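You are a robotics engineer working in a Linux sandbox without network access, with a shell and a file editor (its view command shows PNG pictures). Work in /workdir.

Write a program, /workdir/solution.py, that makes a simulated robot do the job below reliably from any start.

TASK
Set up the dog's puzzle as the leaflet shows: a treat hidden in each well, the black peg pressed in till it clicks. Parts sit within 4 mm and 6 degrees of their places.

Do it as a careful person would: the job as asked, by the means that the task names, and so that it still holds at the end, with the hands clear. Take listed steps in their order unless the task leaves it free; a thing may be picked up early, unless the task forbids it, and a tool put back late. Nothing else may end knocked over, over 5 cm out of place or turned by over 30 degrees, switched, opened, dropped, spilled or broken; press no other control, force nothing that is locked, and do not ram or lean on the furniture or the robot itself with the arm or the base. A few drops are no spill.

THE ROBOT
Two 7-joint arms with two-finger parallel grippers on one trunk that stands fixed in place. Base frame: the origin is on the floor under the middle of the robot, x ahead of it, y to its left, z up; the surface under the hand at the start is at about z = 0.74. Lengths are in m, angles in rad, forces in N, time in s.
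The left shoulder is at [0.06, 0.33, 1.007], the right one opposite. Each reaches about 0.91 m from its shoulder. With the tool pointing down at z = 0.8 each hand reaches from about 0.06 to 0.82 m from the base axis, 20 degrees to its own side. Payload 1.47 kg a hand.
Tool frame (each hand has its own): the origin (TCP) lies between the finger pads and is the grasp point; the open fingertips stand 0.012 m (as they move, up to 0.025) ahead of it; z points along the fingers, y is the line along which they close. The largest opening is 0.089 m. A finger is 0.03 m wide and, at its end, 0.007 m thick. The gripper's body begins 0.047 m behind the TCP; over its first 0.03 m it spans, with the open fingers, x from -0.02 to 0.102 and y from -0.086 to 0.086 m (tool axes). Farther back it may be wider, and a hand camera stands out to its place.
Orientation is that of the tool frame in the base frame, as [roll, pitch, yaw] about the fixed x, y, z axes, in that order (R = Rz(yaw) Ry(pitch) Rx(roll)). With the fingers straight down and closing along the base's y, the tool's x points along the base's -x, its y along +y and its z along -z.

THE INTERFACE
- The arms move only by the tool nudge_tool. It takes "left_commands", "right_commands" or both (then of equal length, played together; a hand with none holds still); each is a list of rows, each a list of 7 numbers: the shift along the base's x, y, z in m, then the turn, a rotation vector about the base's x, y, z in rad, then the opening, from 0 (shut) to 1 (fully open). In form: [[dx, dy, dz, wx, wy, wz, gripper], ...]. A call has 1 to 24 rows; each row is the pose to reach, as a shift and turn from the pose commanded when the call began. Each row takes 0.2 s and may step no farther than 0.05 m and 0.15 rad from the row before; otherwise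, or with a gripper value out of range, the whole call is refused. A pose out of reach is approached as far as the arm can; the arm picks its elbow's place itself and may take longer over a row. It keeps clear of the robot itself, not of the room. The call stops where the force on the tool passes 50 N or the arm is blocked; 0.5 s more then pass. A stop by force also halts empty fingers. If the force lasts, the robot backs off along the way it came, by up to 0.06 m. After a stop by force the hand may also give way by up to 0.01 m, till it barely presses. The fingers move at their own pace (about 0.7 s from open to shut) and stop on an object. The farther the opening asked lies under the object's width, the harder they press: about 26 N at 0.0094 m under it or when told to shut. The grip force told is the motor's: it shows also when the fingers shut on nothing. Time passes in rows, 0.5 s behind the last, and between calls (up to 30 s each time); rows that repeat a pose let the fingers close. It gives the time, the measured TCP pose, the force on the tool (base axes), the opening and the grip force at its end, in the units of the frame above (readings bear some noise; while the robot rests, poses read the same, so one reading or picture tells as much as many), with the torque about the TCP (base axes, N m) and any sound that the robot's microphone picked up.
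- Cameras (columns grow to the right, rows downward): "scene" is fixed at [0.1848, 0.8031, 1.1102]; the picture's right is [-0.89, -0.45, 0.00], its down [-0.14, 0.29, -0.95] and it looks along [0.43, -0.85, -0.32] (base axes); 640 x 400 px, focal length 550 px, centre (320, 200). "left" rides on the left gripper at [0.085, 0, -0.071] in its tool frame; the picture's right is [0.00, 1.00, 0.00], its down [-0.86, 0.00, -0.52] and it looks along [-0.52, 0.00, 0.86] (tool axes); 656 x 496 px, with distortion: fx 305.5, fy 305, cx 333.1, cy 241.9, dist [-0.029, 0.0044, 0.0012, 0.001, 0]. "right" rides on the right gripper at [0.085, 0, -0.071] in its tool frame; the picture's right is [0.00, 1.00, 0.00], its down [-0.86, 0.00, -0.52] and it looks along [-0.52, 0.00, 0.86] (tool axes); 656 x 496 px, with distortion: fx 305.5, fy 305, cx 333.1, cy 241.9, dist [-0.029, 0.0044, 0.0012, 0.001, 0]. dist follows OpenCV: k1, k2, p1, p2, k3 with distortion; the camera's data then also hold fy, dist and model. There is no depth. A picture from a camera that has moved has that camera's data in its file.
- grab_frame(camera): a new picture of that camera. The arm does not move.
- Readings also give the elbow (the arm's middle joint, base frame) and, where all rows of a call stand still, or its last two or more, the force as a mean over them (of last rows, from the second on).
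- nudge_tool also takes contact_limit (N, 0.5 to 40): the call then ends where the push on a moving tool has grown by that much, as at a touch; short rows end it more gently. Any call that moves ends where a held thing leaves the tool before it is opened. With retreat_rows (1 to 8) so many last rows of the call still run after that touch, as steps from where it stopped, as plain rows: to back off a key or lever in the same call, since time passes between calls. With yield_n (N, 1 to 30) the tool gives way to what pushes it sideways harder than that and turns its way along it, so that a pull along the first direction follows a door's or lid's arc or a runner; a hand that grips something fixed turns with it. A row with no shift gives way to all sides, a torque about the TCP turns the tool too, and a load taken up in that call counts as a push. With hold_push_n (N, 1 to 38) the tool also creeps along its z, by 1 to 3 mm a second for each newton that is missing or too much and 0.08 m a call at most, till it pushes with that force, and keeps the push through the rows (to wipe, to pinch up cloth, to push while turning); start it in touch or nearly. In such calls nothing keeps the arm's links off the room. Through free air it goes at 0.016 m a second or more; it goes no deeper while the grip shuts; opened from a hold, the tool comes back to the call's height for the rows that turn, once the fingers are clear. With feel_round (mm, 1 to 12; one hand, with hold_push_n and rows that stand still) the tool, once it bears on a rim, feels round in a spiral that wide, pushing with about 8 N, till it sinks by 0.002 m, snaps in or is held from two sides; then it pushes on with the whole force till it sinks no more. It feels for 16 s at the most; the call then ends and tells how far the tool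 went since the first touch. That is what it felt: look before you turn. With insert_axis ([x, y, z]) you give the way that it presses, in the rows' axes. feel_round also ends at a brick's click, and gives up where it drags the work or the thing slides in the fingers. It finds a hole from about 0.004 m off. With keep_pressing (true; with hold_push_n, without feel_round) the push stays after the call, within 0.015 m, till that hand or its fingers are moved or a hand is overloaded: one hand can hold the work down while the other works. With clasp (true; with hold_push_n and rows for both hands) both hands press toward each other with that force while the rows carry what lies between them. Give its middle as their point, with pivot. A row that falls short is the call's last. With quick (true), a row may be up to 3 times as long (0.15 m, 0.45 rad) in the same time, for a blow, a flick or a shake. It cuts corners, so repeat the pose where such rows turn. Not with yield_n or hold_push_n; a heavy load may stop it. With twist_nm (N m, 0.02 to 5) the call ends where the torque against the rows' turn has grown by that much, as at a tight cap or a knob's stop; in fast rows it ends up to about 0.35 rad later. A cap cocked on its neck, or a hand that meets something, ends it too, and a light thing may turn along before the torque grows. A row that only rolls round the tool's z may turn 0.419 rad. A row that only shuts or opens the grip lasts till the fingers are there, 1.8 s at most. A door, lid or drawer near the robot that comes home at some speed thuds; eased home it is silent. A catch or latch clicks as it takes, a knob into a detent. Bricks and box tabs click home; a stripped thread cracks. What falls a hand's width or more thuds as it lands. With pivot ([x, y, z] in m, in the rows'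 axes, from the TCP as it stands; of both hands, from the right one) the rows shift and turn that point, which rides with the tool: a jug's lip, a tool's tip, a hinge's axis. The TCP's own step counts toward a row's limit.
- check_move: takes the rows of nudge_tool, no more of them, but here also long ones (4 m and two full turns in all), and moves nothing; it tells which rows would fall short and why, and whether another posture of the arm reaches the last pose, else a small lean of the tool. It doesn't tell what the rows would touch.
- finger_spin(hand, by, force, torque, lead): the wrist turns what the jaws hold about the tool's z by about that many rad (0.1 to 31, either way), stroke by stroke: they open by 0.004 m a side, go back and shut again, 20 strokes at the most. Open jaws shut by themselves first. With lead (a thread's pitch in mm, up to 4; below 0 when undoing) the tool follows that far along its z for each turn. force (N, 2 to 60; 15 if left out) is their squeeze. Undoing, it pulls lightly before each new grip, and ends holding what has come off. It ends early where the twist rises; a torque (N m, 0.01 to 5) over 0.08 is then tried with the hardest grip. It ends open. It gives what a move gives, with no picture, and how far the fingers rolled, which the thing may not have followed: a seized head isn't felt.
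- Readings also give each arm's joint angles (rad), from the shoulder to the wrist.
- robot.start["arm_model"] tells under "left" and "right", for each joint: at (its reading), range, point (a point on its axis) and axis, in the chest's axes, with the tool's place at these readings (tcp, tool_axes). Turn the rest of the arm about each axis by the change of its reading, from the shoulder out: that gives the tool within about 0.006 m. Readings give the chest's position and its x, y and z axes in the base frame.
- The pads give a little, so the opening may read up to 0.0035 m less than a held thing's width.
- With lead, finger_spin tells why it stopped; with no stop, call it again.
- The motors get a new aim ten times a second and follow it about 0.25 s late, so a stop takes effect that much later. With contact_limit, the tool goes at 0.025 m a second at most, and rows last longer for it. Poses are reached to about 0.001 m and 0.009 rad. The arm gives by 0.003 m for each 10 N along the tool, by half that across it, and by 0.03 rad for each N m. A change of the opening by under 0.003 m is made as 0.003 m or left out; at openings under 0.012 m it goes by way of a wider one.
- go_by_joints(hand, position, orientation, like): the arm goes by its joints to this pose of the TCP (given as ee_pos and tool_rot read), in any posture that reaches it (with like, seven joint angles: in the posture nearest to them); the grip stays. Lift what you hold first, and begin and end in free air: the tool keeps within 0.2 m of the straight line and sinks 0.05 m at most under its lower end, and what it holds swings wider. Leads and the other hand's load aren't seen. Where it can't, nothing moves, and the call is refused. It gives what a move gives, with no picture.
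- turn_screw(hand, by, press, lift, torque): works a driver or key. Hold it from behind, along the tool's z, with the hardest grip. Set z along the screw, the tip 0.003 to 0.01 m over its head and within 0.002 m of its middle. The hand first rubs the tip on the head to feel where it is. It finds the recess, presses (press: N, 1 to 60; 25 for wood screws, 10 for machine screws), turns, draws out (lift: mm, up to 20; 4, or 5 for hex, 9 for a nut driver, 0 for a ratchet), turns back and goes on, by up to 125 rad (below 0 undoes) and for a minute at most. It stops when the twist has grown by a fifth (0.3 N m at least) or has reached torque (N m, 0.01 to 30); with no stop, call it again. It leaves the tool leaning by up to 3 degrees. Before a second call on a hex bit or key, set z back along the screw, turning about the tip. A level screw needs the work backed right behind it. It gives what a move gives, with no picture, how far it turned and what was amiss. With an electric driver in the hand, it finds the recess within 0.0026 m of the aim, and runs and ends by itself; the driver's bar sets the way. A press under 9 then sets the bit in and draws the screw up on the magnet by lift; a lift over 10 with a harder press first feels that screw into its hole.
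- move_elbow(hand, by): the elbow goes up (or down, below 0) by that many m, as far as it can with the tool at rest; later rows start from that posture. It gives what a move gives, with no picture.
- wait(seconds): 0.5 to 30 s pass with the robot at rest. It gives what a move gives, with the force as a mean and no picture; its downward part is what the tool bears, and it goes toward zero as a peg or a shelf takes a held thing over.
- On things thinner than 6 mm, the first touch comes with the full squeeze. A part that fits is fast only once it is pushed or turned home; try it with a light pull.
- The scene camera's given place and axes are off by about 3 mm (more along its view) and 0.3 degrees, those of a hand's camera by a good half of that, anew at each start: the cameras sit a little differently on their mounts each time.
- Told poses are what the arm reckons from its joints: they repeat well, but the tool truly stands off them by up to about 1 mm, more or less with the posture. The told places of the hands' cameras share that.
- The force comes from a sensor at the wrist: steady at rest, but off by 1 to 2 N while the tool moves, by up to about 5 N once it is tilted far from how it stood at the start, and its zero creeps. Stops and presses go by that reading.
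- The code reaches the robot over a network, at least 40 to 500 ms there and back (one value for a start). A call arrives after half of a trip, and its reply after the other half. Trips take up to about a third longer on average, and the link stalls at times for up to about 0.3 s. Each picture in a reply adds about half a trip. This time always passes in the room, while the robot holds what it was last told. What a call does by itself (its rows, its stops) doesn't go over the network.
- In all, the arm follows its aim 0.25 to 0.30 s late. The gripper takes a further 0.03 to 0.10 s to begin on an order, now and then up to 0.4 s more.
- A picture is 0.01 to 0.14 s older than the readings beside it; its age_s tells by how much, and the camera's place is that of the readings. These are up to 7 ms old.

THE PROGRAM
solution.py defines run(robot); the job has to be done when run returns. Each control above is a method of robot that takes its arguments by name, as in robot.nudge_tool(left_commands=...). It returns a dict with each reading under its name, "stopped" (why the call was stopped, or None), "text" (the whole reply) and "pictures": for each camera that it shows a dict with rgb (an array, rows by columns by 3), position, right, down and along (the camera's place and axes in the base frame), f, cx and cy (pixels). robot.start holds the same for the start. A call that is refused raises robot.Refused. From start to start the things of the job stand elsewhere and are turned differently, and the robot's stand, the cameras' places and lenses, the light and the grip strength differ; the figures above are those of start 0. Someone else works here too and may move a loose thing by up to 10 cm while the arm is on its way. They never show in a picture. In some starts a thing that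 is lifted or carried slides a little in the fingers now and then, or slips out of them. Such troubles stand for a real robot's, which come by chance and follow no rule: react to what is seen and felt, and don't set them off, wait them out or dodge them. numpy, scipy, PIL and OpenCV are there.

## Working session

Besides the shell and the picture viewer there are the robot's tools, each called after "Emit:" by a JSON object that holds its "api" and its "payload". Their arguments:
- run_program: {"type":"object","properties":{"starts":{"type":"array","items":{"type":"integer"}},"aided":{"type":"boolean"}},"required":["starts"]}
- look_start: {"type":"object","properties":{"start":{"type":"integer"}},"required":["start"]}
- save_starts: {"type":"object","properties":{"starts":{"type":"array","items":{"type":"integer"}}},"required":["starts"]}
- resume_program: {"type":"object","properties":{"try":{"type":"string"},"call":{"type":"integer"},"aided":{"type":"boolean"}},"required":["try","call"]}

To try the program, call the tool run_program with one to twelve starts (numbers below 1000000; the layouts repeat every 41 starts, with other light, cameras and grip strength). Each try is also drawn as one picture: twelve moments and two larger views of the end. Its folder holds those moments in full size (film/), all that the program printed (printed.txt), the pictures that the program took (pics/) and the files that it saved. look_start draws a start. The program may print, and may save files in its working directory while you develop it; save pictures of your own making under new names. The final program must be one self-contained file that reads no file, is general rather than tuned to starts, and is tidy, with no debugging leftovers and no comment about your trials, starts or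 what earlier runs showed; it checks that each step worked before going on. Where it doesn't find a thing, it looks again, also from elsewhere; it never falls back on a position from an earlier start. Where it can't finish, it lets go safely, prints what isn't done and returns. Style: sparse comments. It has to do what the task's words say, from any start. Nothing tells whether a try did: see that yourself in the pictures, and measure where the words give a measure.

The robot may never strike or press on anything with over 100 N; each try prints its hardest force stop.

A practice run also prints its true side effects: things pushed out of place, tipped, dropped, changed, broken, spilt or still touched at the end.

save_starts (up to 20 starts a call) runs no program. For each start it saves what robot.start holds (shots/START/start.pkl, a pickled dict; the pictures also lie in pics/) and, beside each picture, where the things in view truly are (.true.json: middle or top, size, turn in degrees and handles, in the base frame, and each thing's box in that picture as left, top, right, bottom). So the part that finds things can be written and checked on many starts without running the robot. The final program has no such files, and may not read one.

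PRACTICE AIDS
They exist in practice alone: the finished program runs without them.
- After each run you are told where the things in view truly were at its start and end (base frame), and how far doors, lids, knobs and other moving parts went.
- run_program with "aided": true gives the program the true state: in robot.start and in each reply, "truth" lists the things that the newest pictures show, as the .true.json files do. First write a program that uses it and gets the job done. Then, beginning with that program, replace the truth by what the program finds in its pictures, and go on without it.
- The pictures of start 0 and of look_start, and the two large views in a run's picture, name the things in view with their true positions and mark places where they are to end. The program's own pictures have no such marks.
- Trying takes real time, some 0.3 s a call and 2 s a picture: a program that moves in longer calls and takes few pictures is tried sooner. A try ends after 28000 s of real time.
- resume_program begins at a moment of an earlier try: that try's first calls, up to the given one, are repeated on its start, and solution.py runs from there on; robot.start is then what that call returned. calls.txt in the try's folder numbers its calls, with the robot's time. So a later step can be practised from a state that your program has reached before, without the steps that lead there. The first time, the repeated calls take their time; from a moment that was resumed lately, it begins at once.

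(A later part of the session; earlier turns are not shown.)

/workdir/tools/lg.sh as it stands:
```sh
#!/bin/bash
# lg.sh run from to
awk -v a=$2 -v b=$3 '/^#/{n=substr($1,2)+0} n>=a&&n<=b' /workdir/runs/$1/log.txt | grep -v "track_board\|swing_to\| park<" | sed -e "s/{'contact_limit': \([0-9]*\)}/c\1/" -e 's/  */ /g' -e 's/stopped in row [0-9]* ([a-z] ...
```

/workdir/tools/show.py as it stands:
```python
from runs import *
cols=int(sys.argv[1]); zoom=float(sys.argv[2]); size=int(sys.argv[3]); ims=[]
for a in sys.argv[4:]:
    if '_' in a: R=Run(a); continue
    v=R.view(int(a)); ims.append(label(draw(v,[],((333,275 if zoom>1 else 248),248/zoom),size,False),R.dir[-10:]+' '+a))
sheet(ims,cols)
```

```bash
cd /workdir; tools/lg.sh 024_start24 150 300 200 | grep -v "view_of<exam"
```

```text
#150 t304 r shift<slide c6 [486.7 14.2 813.6] F [0.2, 0.5, -0.3] op 20.7/28 
#151 t307 r shift<slide c6 [431.8 3. 814.4] F [-0.2, -0.6, -0.2] op 20.7/29 
#152 t308 r grip<release [432.1 3. 814.5] F [0.0, 0.2, 0.1] op 28.1/0 
#153 t311 r rise<release [432.2 3.1 874.6] F [-0.3, 0.1, -0.6] op 28.1/0 
#154 t314 r view_of<shift [439.6 -46.1 850.3] F [0.0, 0.0, -0.1] op 88.7/0 
#155 LOOK 36 right view_of<shift
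 sight True [0.97] orange slider [432.14 3.04 789.46] yaw 11.9 lean 0.0 | err [1.14 0.04 0.46] yaw 12.0 tilt 0
 plan right purple slider cost 1.37 [ 0.75 -0.18 0.78 1.31 0.18 0. ]
#156 t318 r take<bring [ 750.5 -181.5 833.2] F [0.0, -0.2, 0.2] op 42.3/0 
#157 LOOK 37 right take<bring
 sight True [0.95] purple slider [ 746.64 -183.28 756.2 ] yaw 139.4 lean 0.0 | err [ 0.64 0.72 -0.8 ] yaw -41.0 tilt 0
#158 t320 r take<bring [ 746.5 -181.9 803.9] F [-0.3, 0.2, -0.4] op 42.3/0 
#159 t322 r take<bring c4 [ 747. -183. 782.7] F [-0.2, -0.1, -0.1] op 42.3/0 
#160 t324 r grip<take [ 747.1 -183.2 783.3] F [0.4, -0.3, 0.8] op 20.7/28 
#161 t326 r bring<slide c8 [ 747.1 -182.7 813.6] F [-0.2, 0.1, -0.4] op 20.7/28 
#162 t330 r hover<set_down [593.8 37.8 851.4] F [-0.2, 0.3, -0.5] op 20.7/28 
#163 LOOK 38 right hover<set_down
 sight_load (1.00) grip [-3.61 0.73 14.72] axis [ 0.19 -0.01 -0.98] purple slider [595.12 37.42 825.27] yaw -168.3 lean 0.9 | err [1.12 1.42 0.27] yaw 12.0 tilt 0
#164 t332 r set_down<bring [593.1 36.7 827.8] F [-0.5, -0.1, 0.2] op 20.7/28 
#165 t334 r set_down<bring c4 [593.3 36.8 815.6] F [-0.5, 0.2, 1.9] op 20.7/28 
#166 t335 r grip<release [593.1 36.6 815.1] F [-0.2, 0.1, 0.0] op 28.1/0 
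#167 t337 r rise<release [592.4 36.9 875.3] F [0.1, 0.3, 0.0] op 28.1/0 
#168 t340 r take<shift [594.1 36.5 863.4] F [0.5, 0.5, -0.8] op 42.0/0 
#169 LOOK 39 right take<shift
 sight True [0.94] purple slider [594.57 36.85 788.86] yaw 11.8 lean 0.0 | err [ 1.57 0.85 -0.14] yaw 12.0 tilt 0
#170 t342 r take<shift [594.7 36.9 835.3] F [0.1, 0.0, -0.1] op 42.0/0 
#171 t345 r take<shift c4 [594.3 36.7 813.8] F [0.0, 0.4, -0.2] op 42.0/0 
#172 t346 r grip<take [594.3 36.7 814.3] F [-0.2, 0.5, 0.2] op 20.7/28 
#173 t349 r shift<slide c6 [556.7 29.2 814.4] F [-0.1, 0.1, 0.0] op 20.7/28 
#174 t351 r shift<slide c6 [519.3 21.4 814.6] F [0.0, 0.6, -0.3] op 20.7/28 
#175 t354 r shift<slide c6 [482. 13.7 814.3] F [0.3, 0.1, -0.2] op 20.7/28 
#176 t355 r grip<release [482.1 13.8 814.3] F [0.1, 0.7, -0.2] op 28.1/0 
#177 t357 r rise<release [482.2 13.8 874.7] F [-0.3, 0.4, -0.4] op 28.1/0 
#178 t360 r view_of<shift [510.3 -26.8 850.4] F [-0.1, 0.0, 0.1] op 88.7/0 
#179 LOOK 40 right view_of<shift
 sight True [0.92] purple slider [481.69 13.4 788.89] yaw 11.9 lean 0.1 | err [-0.31 0.4 -0.11] yaw 12.0 tilt 0
 plan right peg cost 5.43 [ 0.63 -0.38 0.77 -1.18 0.74 -0.14]
#180 t365 r take<bring [ 577.2 -225.8 850.2] F [-0.6, 0.7, -0.6] op 37.6/0 
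#181 t369 r take<bring [ 628.7 -381.3 823.3] F [0.2, 0.4, 0.1] op 37.6/0 [ 0.93 0.76 -0.92 1.94 -0.29 0.65 1.55]
#182 LOOK 41 right take<bring
 sight True [0.76] peg [ 634.88 -407.29 748.95] yaw 110.1 lean 82.5 | err [ 1.88 -0.29 -1.05] yaw 6.0 tilt 83
Trying again: the peg has shifted
#183 t371 r rise<back_off [ 628.7 -381.1 859.9] F [0.4, 0.4, -0.2] op 37.6/0 [ 0.96 0.69 -0.96 1.94 -0.32 0.71 1.52]
 plan right peg cost 3.52 [ 0.62 -0.38 0.77 -1.22 0.93 0. ]
#184 t374 r take<bring [ 624.8 -379.6 819.3] F [0.0, 0.3, 0.0] op 37.6/0 [ 1.1 0.9 -1.05 2.04 -0.38 0.52 1.85]
#185 LOOK 42 right take<bring
 sight True [0.65] peg [ 634.42 -406.63 748.74] yaw 110.8 lean 82.5 | err [ 1.42 0.37 -1.26] yaw 6.0 tilt 83
#186 t376 r take<bring [ 624.2 -379.4 791.5] F [0.1, 0.5, 0.1] op 37.6/0 [ 1.08 0.96 -1.02 2.04 -0.37 0.46 1.88]
#187 t378 r take<bring c4 [ 623.9 -378.5 769. ] F [-0.1, 0.5, -0.1] op 37.6/0 [ 1.06 1.01 -0.99 2.03 -0.35 0.43 1.9 ]
#188 t379 r grip<take [ 623.9 -378.6 769. ] F [0.2, 0.4, -0.2] op 23.6/28 [ 1.06 1.01 -0.99 2.03 -0.35 0.43 1.9 ]
#189 t381 r bring<lock c8 [ 623.8 -378.6 798.8] F [0.4, 0.5, -0.4] op 23.6/28 [ 1.09 0.94 -1.03 2.05 -0.37 0.47 1.87]
#190 LOOK 43 right bring<lock
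 sight_load (0.99) grip [-7.12 -0.26 19.22] axis [-0.49 -0. -0.87] peg [ 634.74 -406.49 779.16] yaw 110.8 lean 82.7 | err [ 0.74 0.51 -0.84] yaw 5.0 tilt 83
#191 t386 r hover<set_down [532.1 15.4 857.3] F [-0.3, 0.3, 0.5] op 23.6/28 
#192 LOOK 44 right hover<set_down
 sight_load (0.72) grip [-5.72 0.03 19.2 ] axis [-0.49 -0.01 -0.87] peg [518.6 20.19 824.38] yaw 160.0 lean 0.5 | err [ 0.6 0.19 -0.62] yaw 6.0 tilt 1
#193 t388 r set_down<bring [531.7 15. 835.4] F [-0.2, 0.3, 0.1] op 23.6/29 
#194 t391 r set_down<bring c4 [531.9 15. 822.4] F [0.2, 0.9, 1.4] op 23.6/27 
#195 t392 r grip<release [531.9 15. 822.4] F [0.0, 0.5, 0.4] op 30.4/0 
#196 t394 r rise<release [531.8 14.7 882.8] F [-0.4, -0.1, 0.3] op 30.4/0 
#197 t397 r view_of<peg_in_hole [472.4 36.6 860.1] F [0.0, 0.8, -0.5] op 88.7/0 [ 1.4 0.38 -0.61 2.04 -0.26 0.66 1.39]
#199 LOOK 45 right view_of<peg_in_hole
 peg_in_hole True [0.88] peg [517.59 20.87 782.94] yaw 12.0 lean 0.0 | err [ 0.59 0.87 -8.06] yaw 6.0 tilt 0
#200 t402 r press<lock [516.6 20.6 850.6] F [0.0, 0.3, -0.1] op 0.0/20 
#201 t404 r press<lock c3 [516.6 20.6 840. ] F [0.2, 0.6, 0.7] op 0.0/20 {'stopped': 'the force on the tool changed by as much as was asked'} [ 0.64 0.49 0.02 1.76 -0.01 0.89 1.71]
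#202 t406 r press<lock {'hold_push_n': 14, 'insert_axis': [0, 0, -1], 'yield_n': 2} [517.6 21.8 832.8] F [-1.3, -1.1, 12.7] op 0.0/20 
#203 t408 r press<lock {'hold_push_n': 26, 'insert_axis': [0, 0, -1], 'yield_n': 2} [517.3 20.7 823. ] F [-4.5, -3.0, 25.3] op 0.0/22 {'heard': 'snap'} [ 0.64 0.52 0.02 1.77 -0.01 0.84 1.71]
#204 t410 r rise<press [512.7 17.2 865.3] F [0.0, 0.5, -0.2] op 0.0/20 
 count_treats ['green', 'orange', 'purple'] 3
 plan left treat cost 0.88 [ 0.7 0.25 0.78 -1.65 0. 0. ]
#206 t418 l take<bring [700.3 254.1 826. ] F [0.2, -0.1, -0.4] op 29.6/0 
#207 LOOK 46 left take<bring
 sight True [0.87] treat [700.36 254.14 751.86] yaw -4.2 lean 0.0 | err [ 0.36 0.14 -0.14] yaw -94.0 tilt 0
#208 t420 l take<bring [699.9 254.1 798.5] F [-0.2, -0.3, -0.1] op 29.6/0 
#209 t422 l take<bring c4 [700.6 254.2 776.7] F [0.1, -0.3, 0.2] op 29.6/0 
#210 t423 l grip<take [700.3 254. 776.6] F [-0.2, -0.4, -0.2] op 16.0/15 
#211 t425 l bring<fill c8 [700. 253.7 806.6] F [0.0, -0.3, -0.6] op 16.0/15 
#212 t430 l hover<set_down [417.2 -97.3 832.4] F [0.0, 0.0, -0.1] op 16.0/15 
#213 LOOK 47 left hover<set_down
 sight_load (1.00) grip [-0.2 0. 20.24] axis [ 0. -0. -1.] treat [417.32 -97.31 807.66] yaw -78.2 lean 0.1 | err [ 0.32 0.69 -1.34] yaw -168.0 tilt 0
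#214 t432 l set_down<bring [417. -97.5 810.7] F [0.0, -0.2, 0.1] op 16.0/15 
#215 t434 l set_down<bring c4 [416.8 -97.9 801.7] F [0.0, -0.3, 0.0] op 16.0/16 
#216 t435 l grip<release [416.7 -98. 801.7] F [-0.3, -0.2, 0.0] op 23.1/0 
#217 t437 l rise<release [416.6 -97.8 862. ] F [-0.2, -0.1, -0.1] op 23.1/0 
#218 t440 l view_of<check_well [451.7 -63.9 843.7] F [-1.0, -0.9, -0.7] op 88.7/0 
#219 LOOK 48 left view_of<check_well
 holds_treat True red <0.97>
 count_treats ['green', 'orange', 'purple', 'red'] 2
 plan left treat cost 0.83 [ 0.67 0.31 0.78 -0.55 0. 0. ]
#220 t445 l take<bring [669.6 310.9 826.1] F [-0.4, -0.4, 0.0] op 29.6/0 
#221 LOOK 49 left take<bring
 sight True [0.89] treat [669.45 310.66 751.74] yaw -32.5 lean 0.0 | err [-0.55 -0.34 -0.26] yaw -122.0 tilt 0
#222 t447 l take<bring [669.9 310.9 797.8] F [0.0, -0.2, -0.2] op 29.6/0 
#223 t449 l take<bring c4 [669.2 310.7 776. ] F [-0.2, -0.2, 0.0] op 29.6/0 
#224 t450 l grip<take [669.2 310.7 776.3] F [-0.1, -0.2, -0.3] op 16.0/15 
#225 t452 l bring<fill c8 [669.2 310.3 807. ] F [-0.3, -0.3, -0.5] op 16.0/14 
#226 t457 l hover<set_down [509.7 -79.1 832.6] F [-0.3, 0.1, -0.1] op 16.0/15 
#227 LOOK 50 left hover<set_down
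 sight_load (1.00) grip [ 0.19 -0. 20.06] axis [ 0. -0. -1.] treat [509.77 -79.27 808.04] yaw -78.6 lean 0.1 | err [-0.23 -0.27 0.04] yaw -168.0 tilt 1
#228 t459 l set_down<bring [509.7 -78.2 811. ] F [-0.4, 0.0, -0.1] op 16.0/15 
#229 t461 l set_down<bring c4 [510.1 -78.4 801.4] F [-0.2, -0.3, 0.2] op 16.0/14 
#230 t462 l grip<release [510.2 -78.4 801.6] F [-0.2, -0.2, -0.1] op 23.1/0 
#231 t464 l rise<release [510. -78.5 862.1] F [-0.3, 0.2, 0.0] op 23.1/0 
#232 t466 l view_of<check_well [517.9 -30.8 843.7] F [-1.1, -0.2, -1.2] op 88.7/0 
#233 LOOK 51 left view_of<check_well
 holds_treat True yellow <1.27>
 count_treats ['green', 'orange', 'purple', 'red', 'yellow'] 1
 plan left treat cost 0.68 [ 0.71 0.3 0.78 -1.77 0. 0. ]
#234 t470 l take<bring [713.4 297.2 826.5] F [-0.2, -0.2, -0.1] op 29.6/0 
#235 LOOK 52 left take<bring
 sight True [0.93] treat [713.69 297.14 751.76] yaw -11.6 lean 0.0 | err [ 0.69 0.14 -0.24] yaw -101.0 tilt 0
#236 t472 l take<bring [713.9 297.4 798.4] F [-0.1, -0.2, -0.1] op 29.6/0 
#237 t474 l take<bring c4 [713.6 297. 775.4] F [-0.3, -0.4, 0.0] op 29.6/0 
#238 t476 l grip<take [713.7 296.9 775.7] F [-0.3, -0.1, -0.1] op 16.0/14 
#239 t478 l bring<fill c8 [714.1 297.2 805.9] F [-0.2, 0.1, -0.3] op 16.0/14 
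#240 t482 l hover<set_down [601.8 -60.2 831.3] F [-0.3, -0.2, -0.2] op 16.0/14 
#241 LOOK 53 left hover<set_down
 sight_load (1.00) grip [-0.23 0. 19.44] axis [ 0. -0. -1.] treat [601.82 -59.91 807.36] yaw 11.2 lean 0.2 | err [-1.18 0.09 -0.64] yaw -79.0 tilt 0
#242 t484 l set_down<bring [602.4 -59.6 810.8] F [-0.5, -0.4, -0.1] op 16.0/14 
#243 t486 l set_down<bring c4 [602.7 -59.9 801.4] F [-0.5, -0.4, -0.3] op 16.0/14 
#244 t487 l grip<release [602.7 -59.9 801.5] F [-0.2, -0.3, 0.0] op 23.1/0 
#245 t489 l rise<release [602.8 -59.6 861.4] F [-0.3, -0.2, -0.6] op 23.1/0 
#246 t491 l view_of<check_well [581.2 -15.1 842.9] F [-1.4, 0.2, -1.1] op 88.7/0 
#247 LOOK 54 left view_of<check_well
 holds_treat True blue <2.10>
 plan left blue lid cost 1.40 [ 0.8 0.28 0.79 -0.26 0.18 0. ]
#248 t497 l take<bring [800.5 285. 836.7] F [-0.4, 0.2, 0.2] op 44.4/0 
#249 LOOK 55 left take<bring
 sight True [0.96] blue lid [798.12 283.92 757.84] yaw -6.1 lean 0.0 | err [-0.88 -0.08 -1.16] yaw -29.0 tilt 0
#250 t499 l take<bring [799.6 284. 806.5] F [-0.6, 0.2, -0.3] op 44.4/0 
#251 t501 l take<bring c4 [799.7 283.3 785.1] F [-0.7, 0.2, 0.0] op 44.4/0 
#252 t503 l grip<take [799.7 283.2 785.3] F [-0.5, 0.3, 0.1] op 20.7/28 
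#253 t505 l bring<cover c8 [800. 284.3 815.7] F [-0.4, 0.1, -0.6] op 20.7/28 
#254 t510 l hover<set_down [603.5 -60.6 844.4] F [-0.5, 0.1, -0.8] op 20.7/28 
#255 LOOK 56 left hover<set_down
 sight_load (0.97) grip [-3.48 -0.68 12.47] axis [ 0.18 0.01 -0.98] blue lid [603.01 -59.32 818. ] yaw -31.3 lean 0.2 | err [-0.99 0.68 -1. ] yaw -54.0 tilt 0
#256 t512 l set_down<bring [602.9 -60.5 821.9] F [-0.8, 0.2, -0.6] op 20.7/28 
#257 t514 l set_down<bring c4 [602.6 -60.3 814.6] F [-0.7, 0.2, -0.7] op 20.7/28 {'stopped': 'the force on the tool changed by as much as was asked'} [ 0.89 0.75 -0.35 1.52 0.37 0.75 -0.3 ]
#258 t515 l grip<set_down [602.6 -60.3 814.9] F [-0.8, 0.2, -0.8] op 20.7/28 
#259 t521 l set_down<bring {'hold_push_n': 8, 'insert_axis': [0, 0, -1], 'feel_round': 4} [600. -58.2 811.8] F [-1.0, 0.4, 0.2] op 20.7/28 {'stopped': 'it sank and bears again, or is held from two sid
#260 t522 l set_down<bring [600. -58.3 811.8] F [-0.8, 0.5, 0.2] op 20.7/28 
#261 t523 l grip<release [600.5 -59.4 810.8] F [-0.7, 0.3, -0.6] op 28.1/0 
#262 t525 l rise<release [600.6 -58.8 870.4] F [-0.6, 0.0, -0.7] op 28.1/0 
#263 LOOK 57 left cover<insist
 lid_shows True blue lid [602.47 -58.91 784.58] yaw 11.3 lean 0.0 | err [0.47 0.09 0.58] yaw -53.0 tilt 0
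 plan left yellow lid cost 0.69 [ 0.67 0.41 0.79 -0. 0. 0. ]
#264 t532 l take<bring [672.7 411.5 835.2] F [-0.1, -0.3, -0.4] op 44.0/0 [ 0.3 0.72 -0.58 1.52 0.44 1.03 -0.39]
#265 LOOK 58 left take<bring
 sight True [0.96] yellow lid [671.89 408.51 758.38] yaw -3.8 lean 0.0 | err [-1.11 -0.49 -0.62] yaw -71.0 tilt 0
#266 t533 l take<bring [672.1 407.7 806.5] F [-0.5, -0.3, 0.2] op 44.0/0 [ 0.3 0.76 -0.56 1.55 0.46 0.97 -0.39]
#267 t536 l take<bring c4 [671.8 408.9 785.2] F [-0.4, -0.2, -0.1] op 44.0/0 [ 0.3 0.8 -0.56 1.55 0.5 0.94 -0.42]
#268 t537 l grip<take [672.6 408.1 785.5] F [0.1, 0.1, 2.3] op 20.7/28 [ 0.31 0.8 -0.56 1.55 0.49 0.94 -0.41]
#269 t539 l bring<cover c8 [672.2 408.1 815.2] F [-0.3, -0.2, -0.5] op 20.7/28 [ 0.32 0.75 -0.58 1.54 0.46 0.99 -0.39]
#270 t544 l hover<set_down [509.2 -78.1 844.2] F [-0.4, -0.3, -0.2] op 20.7/28 
#271 LOOK 59 left hover<set_down
 sight_load (0.92) grip [ 0.15 -0.84 12.61] axis [ 0.01 0.02 -1. ] yellow lid [510.31 -77.52 818.1 ] yaw -63.8 lean 1.4 | err [-0.69 0.48 0.1 ] yaw -131.0 tilt 1
#272 t546 l set_down<bring [509.6 -78.8 821.8] F [-0.4, -0.4, -0.5] op 20.7/28 
#273 t548 l set_down<bring c4 [509.1 -78.4 810.7] F [-0.2, -0.2, -0.3] op 20.7/28 
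#274 t550 l grip<release [508.9 -78.4 810.7] F [-0.3, -0.2, -0.1] op 28.1/0 
#275 t552 l rise<release [508.4 -78.2 870.9] F [-0.3, -0.4, -0.4] op 28.1/0 
#276 LOOK 60 left cover<insist
 lid_shows True yellow lid [509.71 -78.54 784.47] yaw 11.4 lean 0.0 | err [-0.29 0.46 0.47] yaw -131.0 tilt 0
 plan left red lid cost 2.04 [ 0.81 0.38 0.79 -0.26 0.35 0. ]
#277 t558 l take<bring [814.8 381.8 836.6] F [-0.5, 0.6, -0.5] op 44.0/0 
#278 LOOK 61 left take<bring
 sight True [0.97] red lid [811.36 380.13 758.25] yaw -8.4 lean 0.0 | err [-0.64 0.13 -0.75] yaw -126.0 tilt 0
#279 t560 l take<bring [813.3 379.6 808. ] F [-0.4, 0.6, -0.8] op 44.0/0 
#280 t562 l take<bring c4 [813.5 379.4 786.2] F [-0.5, 0.2, -0.4] op 44.0/0 
#281 t564 l grip<take [813.6 379.6 786.4] F [-0.2, 0.4, -0.4] op 20.7/27 
#282 t566 l bring<cover c8 [813.1 379.3 816.6] F [-0.1, 0.4, -0.7] op 20.7/28 
#283 t570 l hover<set_down [605.6 129.4 868. ] F [-0.9, 0.5, -0.9] op 20.7/28 
#284 t573 l hover<set_down [416.1 -99.7 846.4] F [-0.9, -0.1, -1.0] op 20.7/28 
#285 LOOK 62 left hover<set_down
 sight_load (0.95) grip [-8.13 -0.72 13.64] axis [ 0.34 0.01 -0.94] red lid [417.41 -97.01 817.3 ] yaw -93.3 lean 0.6 | err [ 0.41 0.99 -1.7 ] yaw 149.0 tilt 1
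#286 t574 l set_down<bring [ 415.4 -100.8 824.1] F [-1.0, -0.4, -0.9] op 20.7/28 
#287 t577 l set_down<bring c4 [ 415.7 -100.9 813.5] F [-0.7, -0.1, -1.0] op 20.7/28 
#288 t578 l grip<release [ 415.9 -100.9 813.6] F [-0.8, -0.5, -1.0] op 28.1/0 
#289 t580 l rise<release [ 415.7 -100.7 873.7] F [-0.9, -0.3, -1.0] op 28.1/0 
#290 LOOK 63 left cover<insist
 lid_shows True red lid [416.98 -97.79 784.72] yaw 11.3 lean 0.0 | err [-0.02 1.21 0.72] yaw 148.0 tilt 0
#291 t582 l view_of<inspect [441.5 3.1 873.7] F [-1.2, -0.2, -1.3] op 88.7/0 
#292 LOOK 64 left view_of<inspect
 sight True [0.97] green slider [381.89 -7.78 788.89] yaw 11.3 lean 0.0 | err [-0.11 0.22 -0.11] yaw 12.0 tilt 0
 sight True [0.97] orange slider [431.58 2.14 788.9 ] yaw 11.3 lean 0.0 | err [ 0.58 -0.86 -0.1 ] yaw 12.0 tilt 0
 lid_shows True red lid [416.02 -97.84 784.35] yaw 11.3 lean 0.0 | err [-0.98 1.16 0.35] yaw 148.0 tilt 0
#293 t585 l view_of<inspect [546.2 26.2 873.6] F [-1.4, 0.3, -1.0] op 88.7/0 
#294 LOOK 65 left view_of<inspect
 sight False [0.00] purple slider [480.75 12.74 788.84] yaw 11.3 lean 0.0 | err [-1.25 -0.26 -0.16] yaw 12.0 tilt 0
 lid_shows True blue lid [601.8 -59.89 784.3 ] yaw 11.3 lean 0.0 | err [-0.2 -0.89 0.3 ] yaw -53.0 tilt 0
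 lid_shows True yellow lid [508.65 -78.56 784.3 ] yaw 11.3 lean 0.0 | err [-1.35 0.44 0.3 ] yaw -131.0 tilt 0
#295 t588 l view_of<locate [461.2 55.6 900.9] F [-1.0, 0.3, -1.1] op 88.7/0 
#296 LOOK 66 left view_of<locate
```

```bash
cd /workdir/tools; python show.py 3 1.5 500 024_start24 40 64 65 67 68 69
```

```text
(no output)
```

View /workdir/view/a.png

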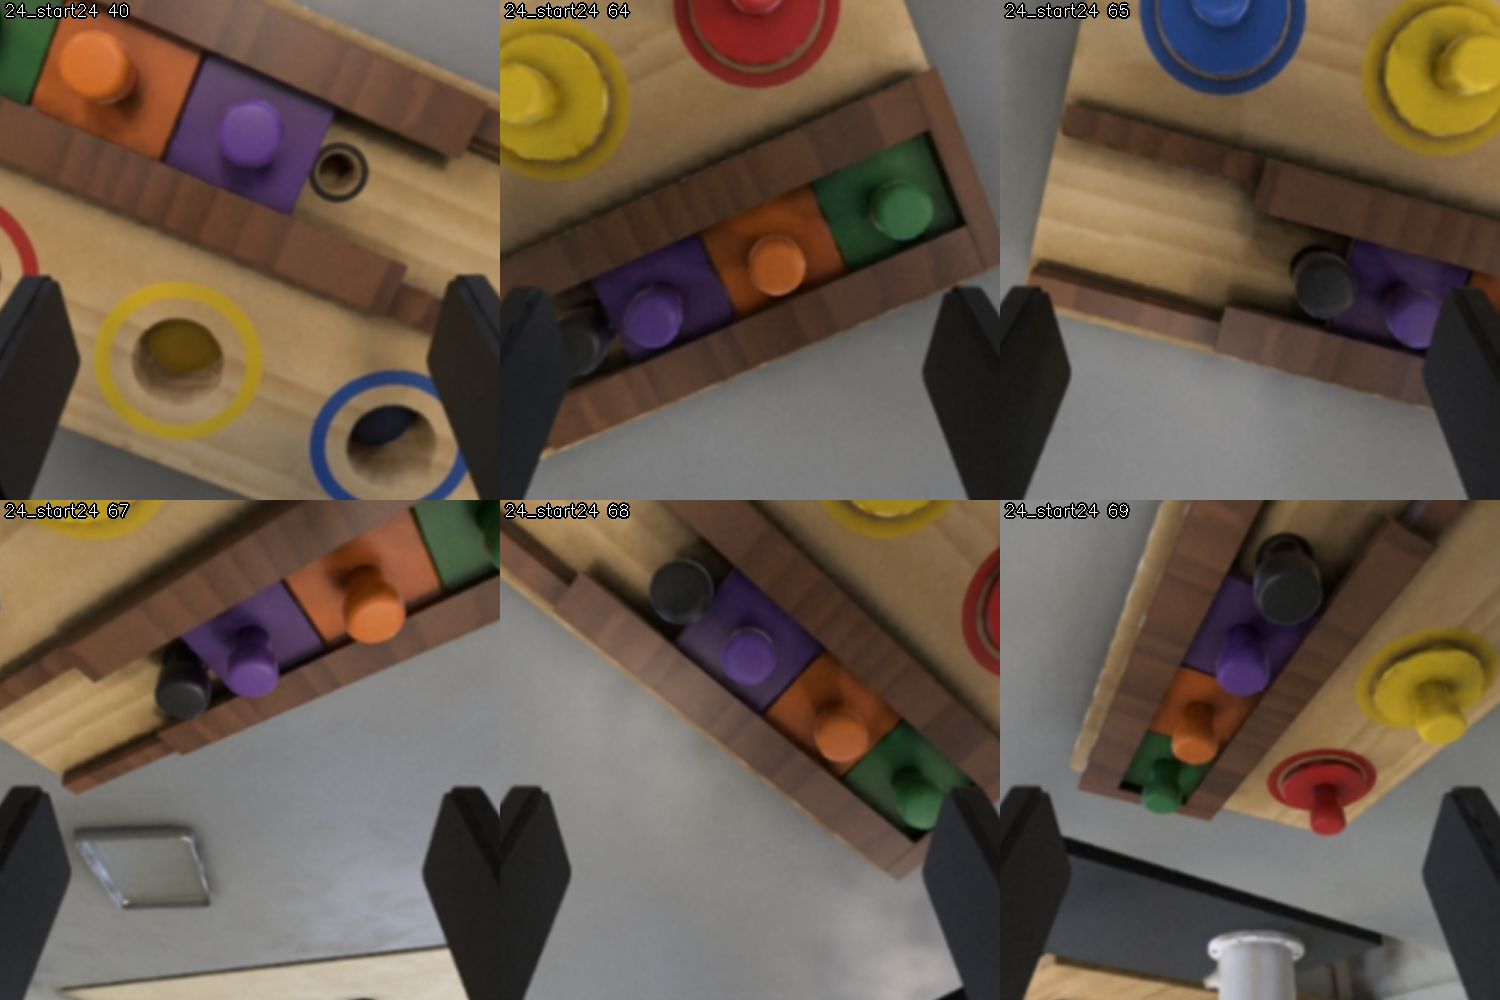

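```bash
cd /workdir/tools; cat vis.py | head -40; cat t28.py | head -40; ls ../runs/023_start20; sed -n 195,260p ../runs/023_start20/calls.txt | cut -c1-260
```

```text
import sys,json,glob,os
sys.path.insert(0,'/workdir/tools')
import cam
exec(compile(''.join(open(f).read() for f in sorted(glob.glob('/workdir/src/[a-y]_*.py'))),'/workdir/solution.py','exec'))
NOM=np.eye(4); NOM[:3,:3]=np.array([[0,1,0],[-.856,0,-.517],[-.517,0,.856]]).T; NOM[:3,3]=[0.0847,0,-0.0702]
def view(path,opening=.0888,grey=None,mount=np.zeros(6)):
    p=cam.load(path); T=frame(p['position']); T[:3,:3]=np.array([p['right'],p['down'],p['along']]).T
    return View(p,T@inverse(NOM),opening,mount,grey)
def draw(v,items=(),crop=None,size=400,hand=True):
    im=np.clip(v.rgb[:,:,::-1]*125,0,255).astype(np.uint8); M=np.array([[1.,0,0],[0,1,0]])
    if crop is not None:
        c,h=crop; s=size/(2*h); M=np.array([[s,0,size/2-s*c[0]],[0,s,size/2-s*c[1]]]); im=cv2.warpAffine(im,M,(size,size),flags=cv2.INTER_CUBIC)
    im=np.ascontiguousarray(im)
    if hand:
        for k in cv2.findContours(v.hidden.astype(np.uint8),cv2.RETR_LIST,1)[0]: cv2.polylines(im,[(k[:,0]*M[0,0]+M[:,2]).astype(np.int32)],True,(0,160,255),1)
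    for th,T in items:
        for c,sd,ps in th.outlines:
            P,n=v.outline([apply(T,p) for p in ps],.0007)
            for u in v.project(P)*M[0,0]+M[:,2]:
                if 0<=u[0]<im.shape[1]-1 and 0<=u[1]<im.shape[0]-1: im[int(u[1]+.5),int(u[0]+.5)]=(255,255,255)
    return im
def sheet(ims,cols,name='a'):
    ims=list(ims); ims+=[ims[0]*0]*(-len(ims)%cols)
    cv2.imwrite(f'/workdir/view/{name}.png',np.vstack([np.hstack(ims[i:i+cols]) for i in range(0,len(ims),cols)]))
np.set_printoptions(precision=2,suppress=True,linewidth=200)
"""plans for tipped parts in random places"""
from sim import *
def one(seed):
    keep=vis.glimpses,vis.spot_leaflet; J=dry(seed); vis.glimpses,vis.spot_leaflet=keep; rng=np.random.default_rng(seed)
    for a in J.arms:
        warp(a,np.array([.36,.46*np.sign(a.shoulder[1]),1,0,0,0])); a.parked_q=a.q
    kind=seed%2; t=(J.lids['blue'],J.sliders['purple'])[kind]; place=(Place(LID_HOMES['blue'],J.board),Place(on_board(BAY,FLOOR),J.board,PI))[kind]
    start=t.centre; H=J.heights(t)
    while True:
        p=start+(place.pose()[:3,3]-start)*rng.uniform(0,1)+rng.normal(0,.03,3); p[2]=H.under(p)
        T=frame(p)@resting(t,leaning(rng.uniform(-PI,PI),2.1)@frame(w=UP*PI/2*rng.integers(2)))
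        if H.gap(apply(T,t.points))>-.0005 and np.ptp(H.under(apply(T,t.points)))<.001: break
    t.T=T; t0=time.process_time()
    st=J.stages(t,place); c,arm,path,g=J.plan(t,[s for s in st if np.isfinite(s.cost)])
    end=''
    if arm:
        q=arm.rehearse(arm.q,path[None],H,.07,np.zeros((1,1,3)))[1]
        w=J.delivery(arm,t,[s for s in st if np.isfinite(s.cost)],[(0,path[-1],q[0],inverse(tool_frame(g))@T)],H)
        end='lean %.2f end %s'%(lean(w[2].T),w[3][-1]) if w[2] else 'none'
    return '%d %s %s cost %.1f %s %s cpu %.0f'%(seed,t.kind,t.centre,c,g if g is None else g[3:],end,time.process_time()-t0)
if __name__=='__main__':
    from multiprocessing import Pool
    for o in Pool(2).imap(one,eval(sys.argv[1])): print(o,flush=True)
calls.txt
film
film.png
pics
printed.txt
solution.py
195 378.9 s nudge_tool
196 379.9 s nudge_tool
197 385.8 s nudge_tool
198 387.8 s nudge_tool
199 389.0 s nudge_tool
200 391.1 s nudge_tool
201 395.6 s nudge_tool
202 395.7 s grab_frame
203 397.3 s nudge_tool
204 397.4 s grab_frame
205 399.2 s nudge_tool
206 399.2 s grab_frame
207 402.3 s nudge_tool
208 402.4 s grab_frame
209 406.1 s nudge_tool
210 406.2 s grab_frame
211 409.9 s nudge_tool
212 409.9 s grab_frame
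213 424.2 s nudge_tool
214 425.7 s go_by_joints
215 425.7 s grab_frame
216 427.8 s nudge_tool
217 427.8 s grab_frame
218 433.1 s nudge_tool
219 433.2 s grab_frame
220 437.0 s nudge_tool
221 437.0 s grab_frame
222 440.6 s nudge_tool
223 440.6 s grab_frame
224 457.5 s nudge_tool
225 457.5 s grab_frame
226 459.5 s nudge_tool
227 459.6 s grab_frame
228 464.2 s nudge_tool
229 464.2 s grab_frame
230 467.9 s nudge_tool
231 468.0 s grab_frame
232 471.6 s nudge_tool
233 471.7 s grab_frame
234 487.9 s nudge_tool
235 487.9 s grab_frame
236 489.9 s nudge_tool
237 489.9 s grab_frame
238 495.3 s nudge_tool
239 495.4 s grab_frame
240 499.1 s nudge_tool
241 499.2 s grab_frame
242 502.9 s nudge_tool
243 502.9 s grab_frame
244 519.9 s nudge_tool
245 519.9 s grab_frame
246 522.3 s nudge_tool
247 522.4 s grab_frame
248 527.0 s nudge_tool
249 527.1 s grab_frame
250 530.9 s nudge_tool
251 530.9 s grab_frame
252 534.5 s nudge_tool
253 534.5 s grab_frame
254 549.6 s nudge_tool
255 549.7 s grab_frame
256 551.4 s nudge_tool
257 553.4 s nudge_tool
258 554.8 s nudge_tool
259 556.0 s nudge_tool
260 557.0 s nudge_tool
```

```bash
cd /workdir; tools/lg.sh 024_start20 160 200 200; echo; tools/lg.sh 024_start26 56 90 200
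```

```text
#160 t315 r take<bring [ 540.7 -324.4 820.7] F [0.0, 0.0, 0.2] op 38.0/0 
#161 LOOK 35 right take<bring
 sight True [0.66] peg [ 540.41 -300.31 748.99] yaw -86.7 lean 82.4 | err [-0.59 0.69 -1.01] yaw 168.0 tilt 82
#162 t316 r take<bring [ 539.8 -326.1 792.3] F [0.1, 0.1, 0.0] op 38.0/0 
#163 t318 r take<bring c4 [ 540. -326. 770.6] F [-0.1, 0.1, 0.3] op 38.0/0 
#164 t320 r grip<take [ 540. -326. 770.6] F [-0.1, 0.0, 0.2] op 23.6/28 
#165 t322 r bring<lock c8 [ 540.8 -325.8 800.3] F [0.1, 0.0, -0.2] op 23.6/28 
#166 LOOK 36 right bring<lock
 sight_load (0.96) grip [-7.31 -0.7 17.73] axis [-0.64 0. -0.77] peg [ 540.32 -300.4 779.79] yaw -86.7 lean 82.5 | err [-0.68 -0.4 -0.21] yaw 166.0 tilt 82
#167 t326 r hover<set_down [ 594.9 -213.4 878.5] F [0.1, -0.5, -0.3] op 23.6/28 [ 0.7 0.39 -0.54 1.85 0.24 0.95 -0.2 ]
#168 t329 r hover<set_down [ 645.7 -101.4 853.5] F [0.1, -0.2, 0.3] op 23.6/28 
#169 LOOK 37 right hover<set_down
 sight_load (0.76) grip [-5.89 -0.09 17.29] axis [-0.65 -0. -0.76] peg [637.71 -87.83 825.15] yaw 120.7 lean 0.4 | err [-0.29 -0.83 -0.85] yaw -31.0 tilt 1
#170 t331 r set_down<bring [ 646.4 -100.8 831.4] F [0.1, -0.1, 0.1] op 23.6/27 
#171 t333 r set_down<bring c4 [ 646.5 -100.5 823.9] F [0.3, -0.2, -0.1] op 23.6/28 {'stopped': 'the force on the tool changed by as much as was asked'} [ 0.36 0.96 -0.37 1.13 0.93 1.53 0.86]
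#172 t334 r grip<set_down [ 647. -101. 823.6] F [0.1, 0.0, 0.2] op 23.6/28 
#173 t342 r set_down<bring {'hold_push_n': 8, 'insert_axis': [0, 0, -1], 'feel_round': 4} [ 644.8 -102.1 812.6] F [0.9, 0.3, 0.4] op 23.6/28 {'stopped': 'it sank and bears again, or is held from two s
#174 t343 r set_down<bring [ 644.6 -101.6 818.8] F [0.2, -0.1, -0.1] op 23.6/28 
#175 t344 r grip<release [ 644.6 -101.6 818.8] F [0.0, -0.1, 0.3] op 30.4/0 
#176 t346 r rise<release [ 645.3 -101.9 878.4] F [0.2, 0.0, 0.2] op 30.4/0 
#177 t350 r view_of<peg_in_hole [599. -59.8 860.3] F [-0.3, -0.1, 0.2] op 88.8/0 [ 1.26 0.62 -0.8 1.82 0.08 0.71 1.14]
#179 LOOK 38 right view_of<peg_in_hole
 peg_in_hole True [0.86] peg [637.82 -86.24 783.07] yaw -97.4 lean 0.1 | err [-0.18 0.76 -7.93] yaw -32.0 tilt 4
#180 t354 r press<lock [638.3 -86.2 851.5] F [-0.2, -0.1, -0.1] op 0.0/22 
#181 t356 r press<lock c3 [638.5 -86.1 839.6] F [0.4, -0.1, 0.5] op 0.0/22 {'stopped': 'the force on the tool changed by as much as was asked'} [ 0.35 0.66 0.06 1.48 -0.04 1. 1.47]
#182 t358 r press<lock {'hold_push_n': 14, 'insert_axis': [0, 0, -1], 'yield_n': 2} [641.8 -85. 830.4] F [0.3, -0.9, 12.9] op 0.0/23 
#183 t360 r press<lock {'hold_push_n': 26, 'insert_axis': [0, 0, -1], 'yield_n': 2} [642.8 -84.5 822.4] F [-0.4, -0.8, 24.8] op 0.0/23 {'heard': 'snap'} [ 0.35 0.69 0.06 1.49 -0.04 0.94 1.47]
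#184 t362 r rise<press [636.3 -86.9 861.8] F [-0.5, -0.1, 0.0] op 0.0/23 
 count_treats ['green', 'orange', 'purple'] 3
 plan left treat cost 1.56 [ 0.78 0.23 0.78 -0.19 0.18 0. ]
#186 t370 l take<bring [785. 227.5 828.3] F [-0.8, -0.1, 0.4] op 30.4/0 
#187 LOOK 39 left take<bring
 sight True [0.85] treat [784.31 227.28 751.93] yaw 79.2 lean 0.0 | err [-0.69 0.28 -0.07] yaw -101.0 tilt 0
#188 t371 l take<bring [784.3 227.6 799.7] F [-1.0, -0.2, 0.2] op 30.4/0 
#189 t373 l take<bring c4 [783.6 227.5 777.6] F [-0.8, -0.2, 0.4] op 30.4/0 
#190 t375 l grip<take [783.6 227.4 777.6] F [-0.8, -0.4, 0.6] op 16.0/10 
#191 t377 l bring<fill c8 [783.3 226.7 807.8] F [-0.7, 0.1, 0.2] op 16.0/10 
#192 t382 l hover<set_down [ 534.2 -141.3 833.5] F [-0.9, 0.0, 0.3] op 16.0/10 
#193 LOOK 40 left hover<set_down
 sight_load (0.99) grip [-3.13 0. 20.95] axis [ 0.18 0. -0.98] treat [ 534.81 -141.42 807.82] yaw 82.5 lean 0.2 | err [-1.19 -0.42 -0.18] yaw -98.0 tilt 1
#194 t383 l set_down<bring [ 534.7 -141.4 812.6] F [-1.1, 0.3, 0.3] op 16.0/11 
#195 t385 l set_down<bring c4 [ 534.9 -141.3 802.6] F [-0.9, -0.2, 0.3] op 16.0/11 
#196 t386 l grip<release [ 535. -141.3 802.8] F [-0.7, -0.2, 0.3] op 22.4/0 
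#197 t388 l rise<release [ 534.8 -141.9 862.8] F [-0.9, -0.1, 0.3] op 22.4/0 
#198 t390 l view_of<check_well [ 488.3 -128.3 844.4] F [-0.9, 0.1, 0.0] op 88.4/0 
#199 LOOK 41 left view_of<check_well
 holds_treat True blue <0.99>
 count_treats ['blue', 'green', 'orange', 'purple'] 2
 plan left treat cost 1.18 [ 0.76 0.29 0.78 -0.67 0. 0. ]
#200 t395 l take<bring [760.9 286.3 825.2] F [-0.8, 0.0, 0.5] op 30.0/0 

#56 t120 l set_down<bring [ 562.1 -112.1 817.8] F [-0.1, -0.2, 0.2] op 16.3/11 
#57 t122 l set_down<bring c4 [ 561.6 -112.3 808.5] F [-0.2, -0.1, 0.3] op 16.3/11 
#58 t124 l grip<release [ 561.7 -112.2 808.7] F [-0.4, -0.4, 0.4] op 23.7/0 
#59 t126 l rise<release [ 561.6 -112.8 868.9] F [-0.2, -0.1, 0.2] op 23.7/0 
#60 t128 l view_of<check_well [568.5 -64.9 843.5] F [-0.5, -0.3, 0.3] op 88.8/0 [ 0.13 0.68 0.53 1.64 0.06 0.74 -1.22]
#62 LOOK 18 left view_of<check_well
 holds_treat True orange <1.11>
 count_treats ['green', 'orange'] 4
 plan left treat cost 1.05 [ 0.7 0.23 0.78 -1.7 0. 0. ]
#63 t133 l take<bring [696. 225.4 825.8] F [-0.3, -0.1, 0.0] op 30.4/0 
#64 LOOK 19 left take<bring
 sight True [0.89] treat [701.84 226.92 751.73] yaw 76.8 lean 0.0 | err [ 0.84 1.92 -0.27] yaw -104.0 tilt 0
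#65 t135 l take<bring [701.6 227.1 797.8] F [-0.4, 0.0, 0.2] op 30.4/0 
#66 t137 l take<bring c4 [701.7 226.5 779.4] F [-0.5, 0.3, 1.6] op 30.4/0 {'stopped': 'the force on the tool changed by as much as was asked'} [ 0.3 0.84 -0.19 1.37 0.17 0.95 -1.74]
Trying again: the fingers did not get down to the treat
#67 t139 l rise<back_off [701.3 226.3 860. ] F [-0.3, 0.0, 0.1] op 30.4/0 
#68 t142 l view_of<count_treats [682.4 270.7 911.6] F [-0.5, -0.3, 0.5] op 88.8/0 
#69 LOOK 20 left view_of<count_treats
 count_treats ['green', 'orange'] 4
#70 t145 l view_of<examine [705. 202.6 862.1] F [-0.3, 0.0, 0.2] op 88.8/0 
#71 LOOK 21 left view_of<examine
#72 t149 l view_of<examine [655.5 234.1 853.7] F [-0.3, -0.1, 0.3] op 88.8/0 [ 0.63 0.42 -0.47 2.04 0.47 0.35 -0.33]
#74 LOOK 22 left view_of<examine
#75 t154 l view_of<examine [712.6 248.1 862.1] F [-0.3, 0.0, 0.1] op 88.8/0 
#76 LOOK 23 left view_of<examine
 examine True [0.86] treat [702.27 226.15 752.95] yaw 64.2 lean 84.3 | err [1.27 1.15 0.95] yaw -104.0 tilt 0
 plan None treat cost inf None
 stages [1.13 1.39 1.41 1.46 1.89 1.9 ]
 plan None treat cost inf None
Trying again: there is no way to bring the treat
#77 t164 l view_of<count_treats [656.2 234.3 911.4] F [-0.2, -0.1, 0.3] op 88.8/0 
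#78 LOOK 24 left view_of<count_treats
 count_treats ['green', 'orange'] 4
 plan left treat cost 1.70 [ 0.7 0.23 0.78 -0.24 0. 0. ]
#79 t166 l take<bring [702.2 226.7 826. ] F [-0.2, -0.2, 0.3] op 30.4/0 
#80 LOOK 25 left take<bring
 sight True [0.87] treat [701.54 225.93 751.65] yaw 76.6 lean 0.0 | err [ 0.54 0.93 -0.35] yaw -104.0 tilt 0
#81 t168 l take<bring [701.5 225.5 798.3] F [-0.1, 0.3, 0.4] op 30.4/0 
#82 t170 l take<bring c4 [701.4 225.4 776.4] F [-0.3, 0.1, 0.3] op 30.4/0 
#83 t172 l grip<take [701.5 225.5 776.6] F [-0.2, -0.1, 0.4] op 16.0/11 
#84 t174 l bring<fill c8 [701.7 225.6 806.7] F [0.1, -0.1, -0.1] op 16.0/10 
#85 t178 l hover<set_down [548.7 -62.9 839.4] F [0.1, -0.3, 0.1] op 16.0/11 
#86 LOOK 26 left hover<set_down
 sight_load (0.96) grip [-0.06 -0. 20.45] axis [ 0. -0. -1.] treat [548.76 -62.82 814.45] yaw 16.0 lean 0.1 | err [ 1.76 2.18 -0.55] yaw -164.0 tilt 2
#87 t180 l set_down<bring [547.9 -62.2 816.3] F [-0.3, 0.0, 0.3] op 16.0/10 
#88 t181 l set_down<bring c4 [548. -62.7 807. ] F [-0.2, -0.1, 0.2] op 16.0/10 
#89 t183 l grip<release [548.4 -62.6 807.1] F [-0.1, -0.1, 0.1] op 22.4/0 
#90 t185 l rise<release [548.6 -62.6 867.5] F [-0.5, -0.1, 0.1] op 22.4/0 
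```

```bash
cd /workdir; ls runs/023_start20/pics | grep png | tr '\n' ' '; sed -n 165,203p runs/023_start20/calls.txt | tr '\n' ';'; cat runs/023_start20/pics/219_*.json
```

```text
000_left.png 000_right.png 000_scene.png 008_right.png 011_right.png 013_right.png 016_right.png 018_right.png 025_left.png 028_left.png 030_left.png 034_left.png 037_left.png 039_left.png 047_left.png 055_left.png 057_left.png 065_left.png 072_left.png 075_left.png 082_left.png 089_left.png 094_right.png 101_right.png 110_right.png 122_right.png 124_right.png 134_right.png 136_right.png 138_right.png 141_right.png 143_right.png 150_right.png 157_right.png 169_right.png 171_right.png 178_right.png 185_right.png 196_right.png 199_right.png 204_right.png 206_right.png 214_right.png 219_right.png 222_right.png 230_right.png 241_right.png 243_right.png 245_right.png 247_right.png 249_right.png 251_right.png 255_right.png 257_right.png 259_right.png 261_right.png 263_right.png 266_right.png 268_right.png 270_right.png 272_right.png 274_right.png 277_right.png 279_right.png 281_right.png 283_right.png 285_right.png 288_right.png 290_right.png 292_right.png 294_right.png 296_right.png 299_right.png 307_right.png 309_right.png 312_right.png 314_right.png 316_right.png 320_right.png 322_right.png 324_right.png 326_right.png 328_right.png 165 321.0 s nudge_tool;166 323.0 s nudge_tool;167 324.2 s nudge_tool;168 326.4 s nudge_tool;169 326.4 s grab_frame;170 330.1 s nudge_tool;171 330.1 s grab_frame;172 331.6 s nudge_tool;173 333.4 s nudge_tool;174 334.6 s nudge_tool;175 336.6 s nudge_tool;176 341.1 s nudge_tool;177 344.5 s nudge_tool;178 344.6 s grab_frame;179 346.2 s nudge_tool;180 348.2 s nudge_tool;181 349.4 s nudge_tool;182 351.6 s nudge_tool;183 351.6 s grab_frame;184 355.9 s nudge_tool;185 355.9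 s grab_frame;186 357.5 s nudge_tool;187 358.8 s nudge_tool;188 359.8 s nudge_tool;189 372.1 s nudge_tool;190 373.1 s nudge_tool;191 374.9 s nudge_tool;192 375.0 s grab_frame;193 376.6 s nudge_tool;194 377.6 s nudge_tool;195 378.9 s nudge_tool;196 379.9 s nudge_tool;197 385.8 s nudge_tool;198 387.8 s nudge_tool;199 389.0 s nudge_tool;200 391.1 s nudge_tool;201 395.6 s nudge_tool;202 395.7 s grab_frame;203 397.3 s nudge_tool;{"position": [0.5397, -0.2881, 0.91], "right": [-1.0, 0.0015, -0.0017], "down": [0.0018, 0.981, -0.1941], "along": [0.0015, -0.1941, -0.981], "f": 305.5, "cx": 333.1, "cy": 241.9, "fy": 305.0, "dist": [-0.029, 0.0044, 0.0012, 0.001, 0], "model": "radial", "age_s": 0.103}
```

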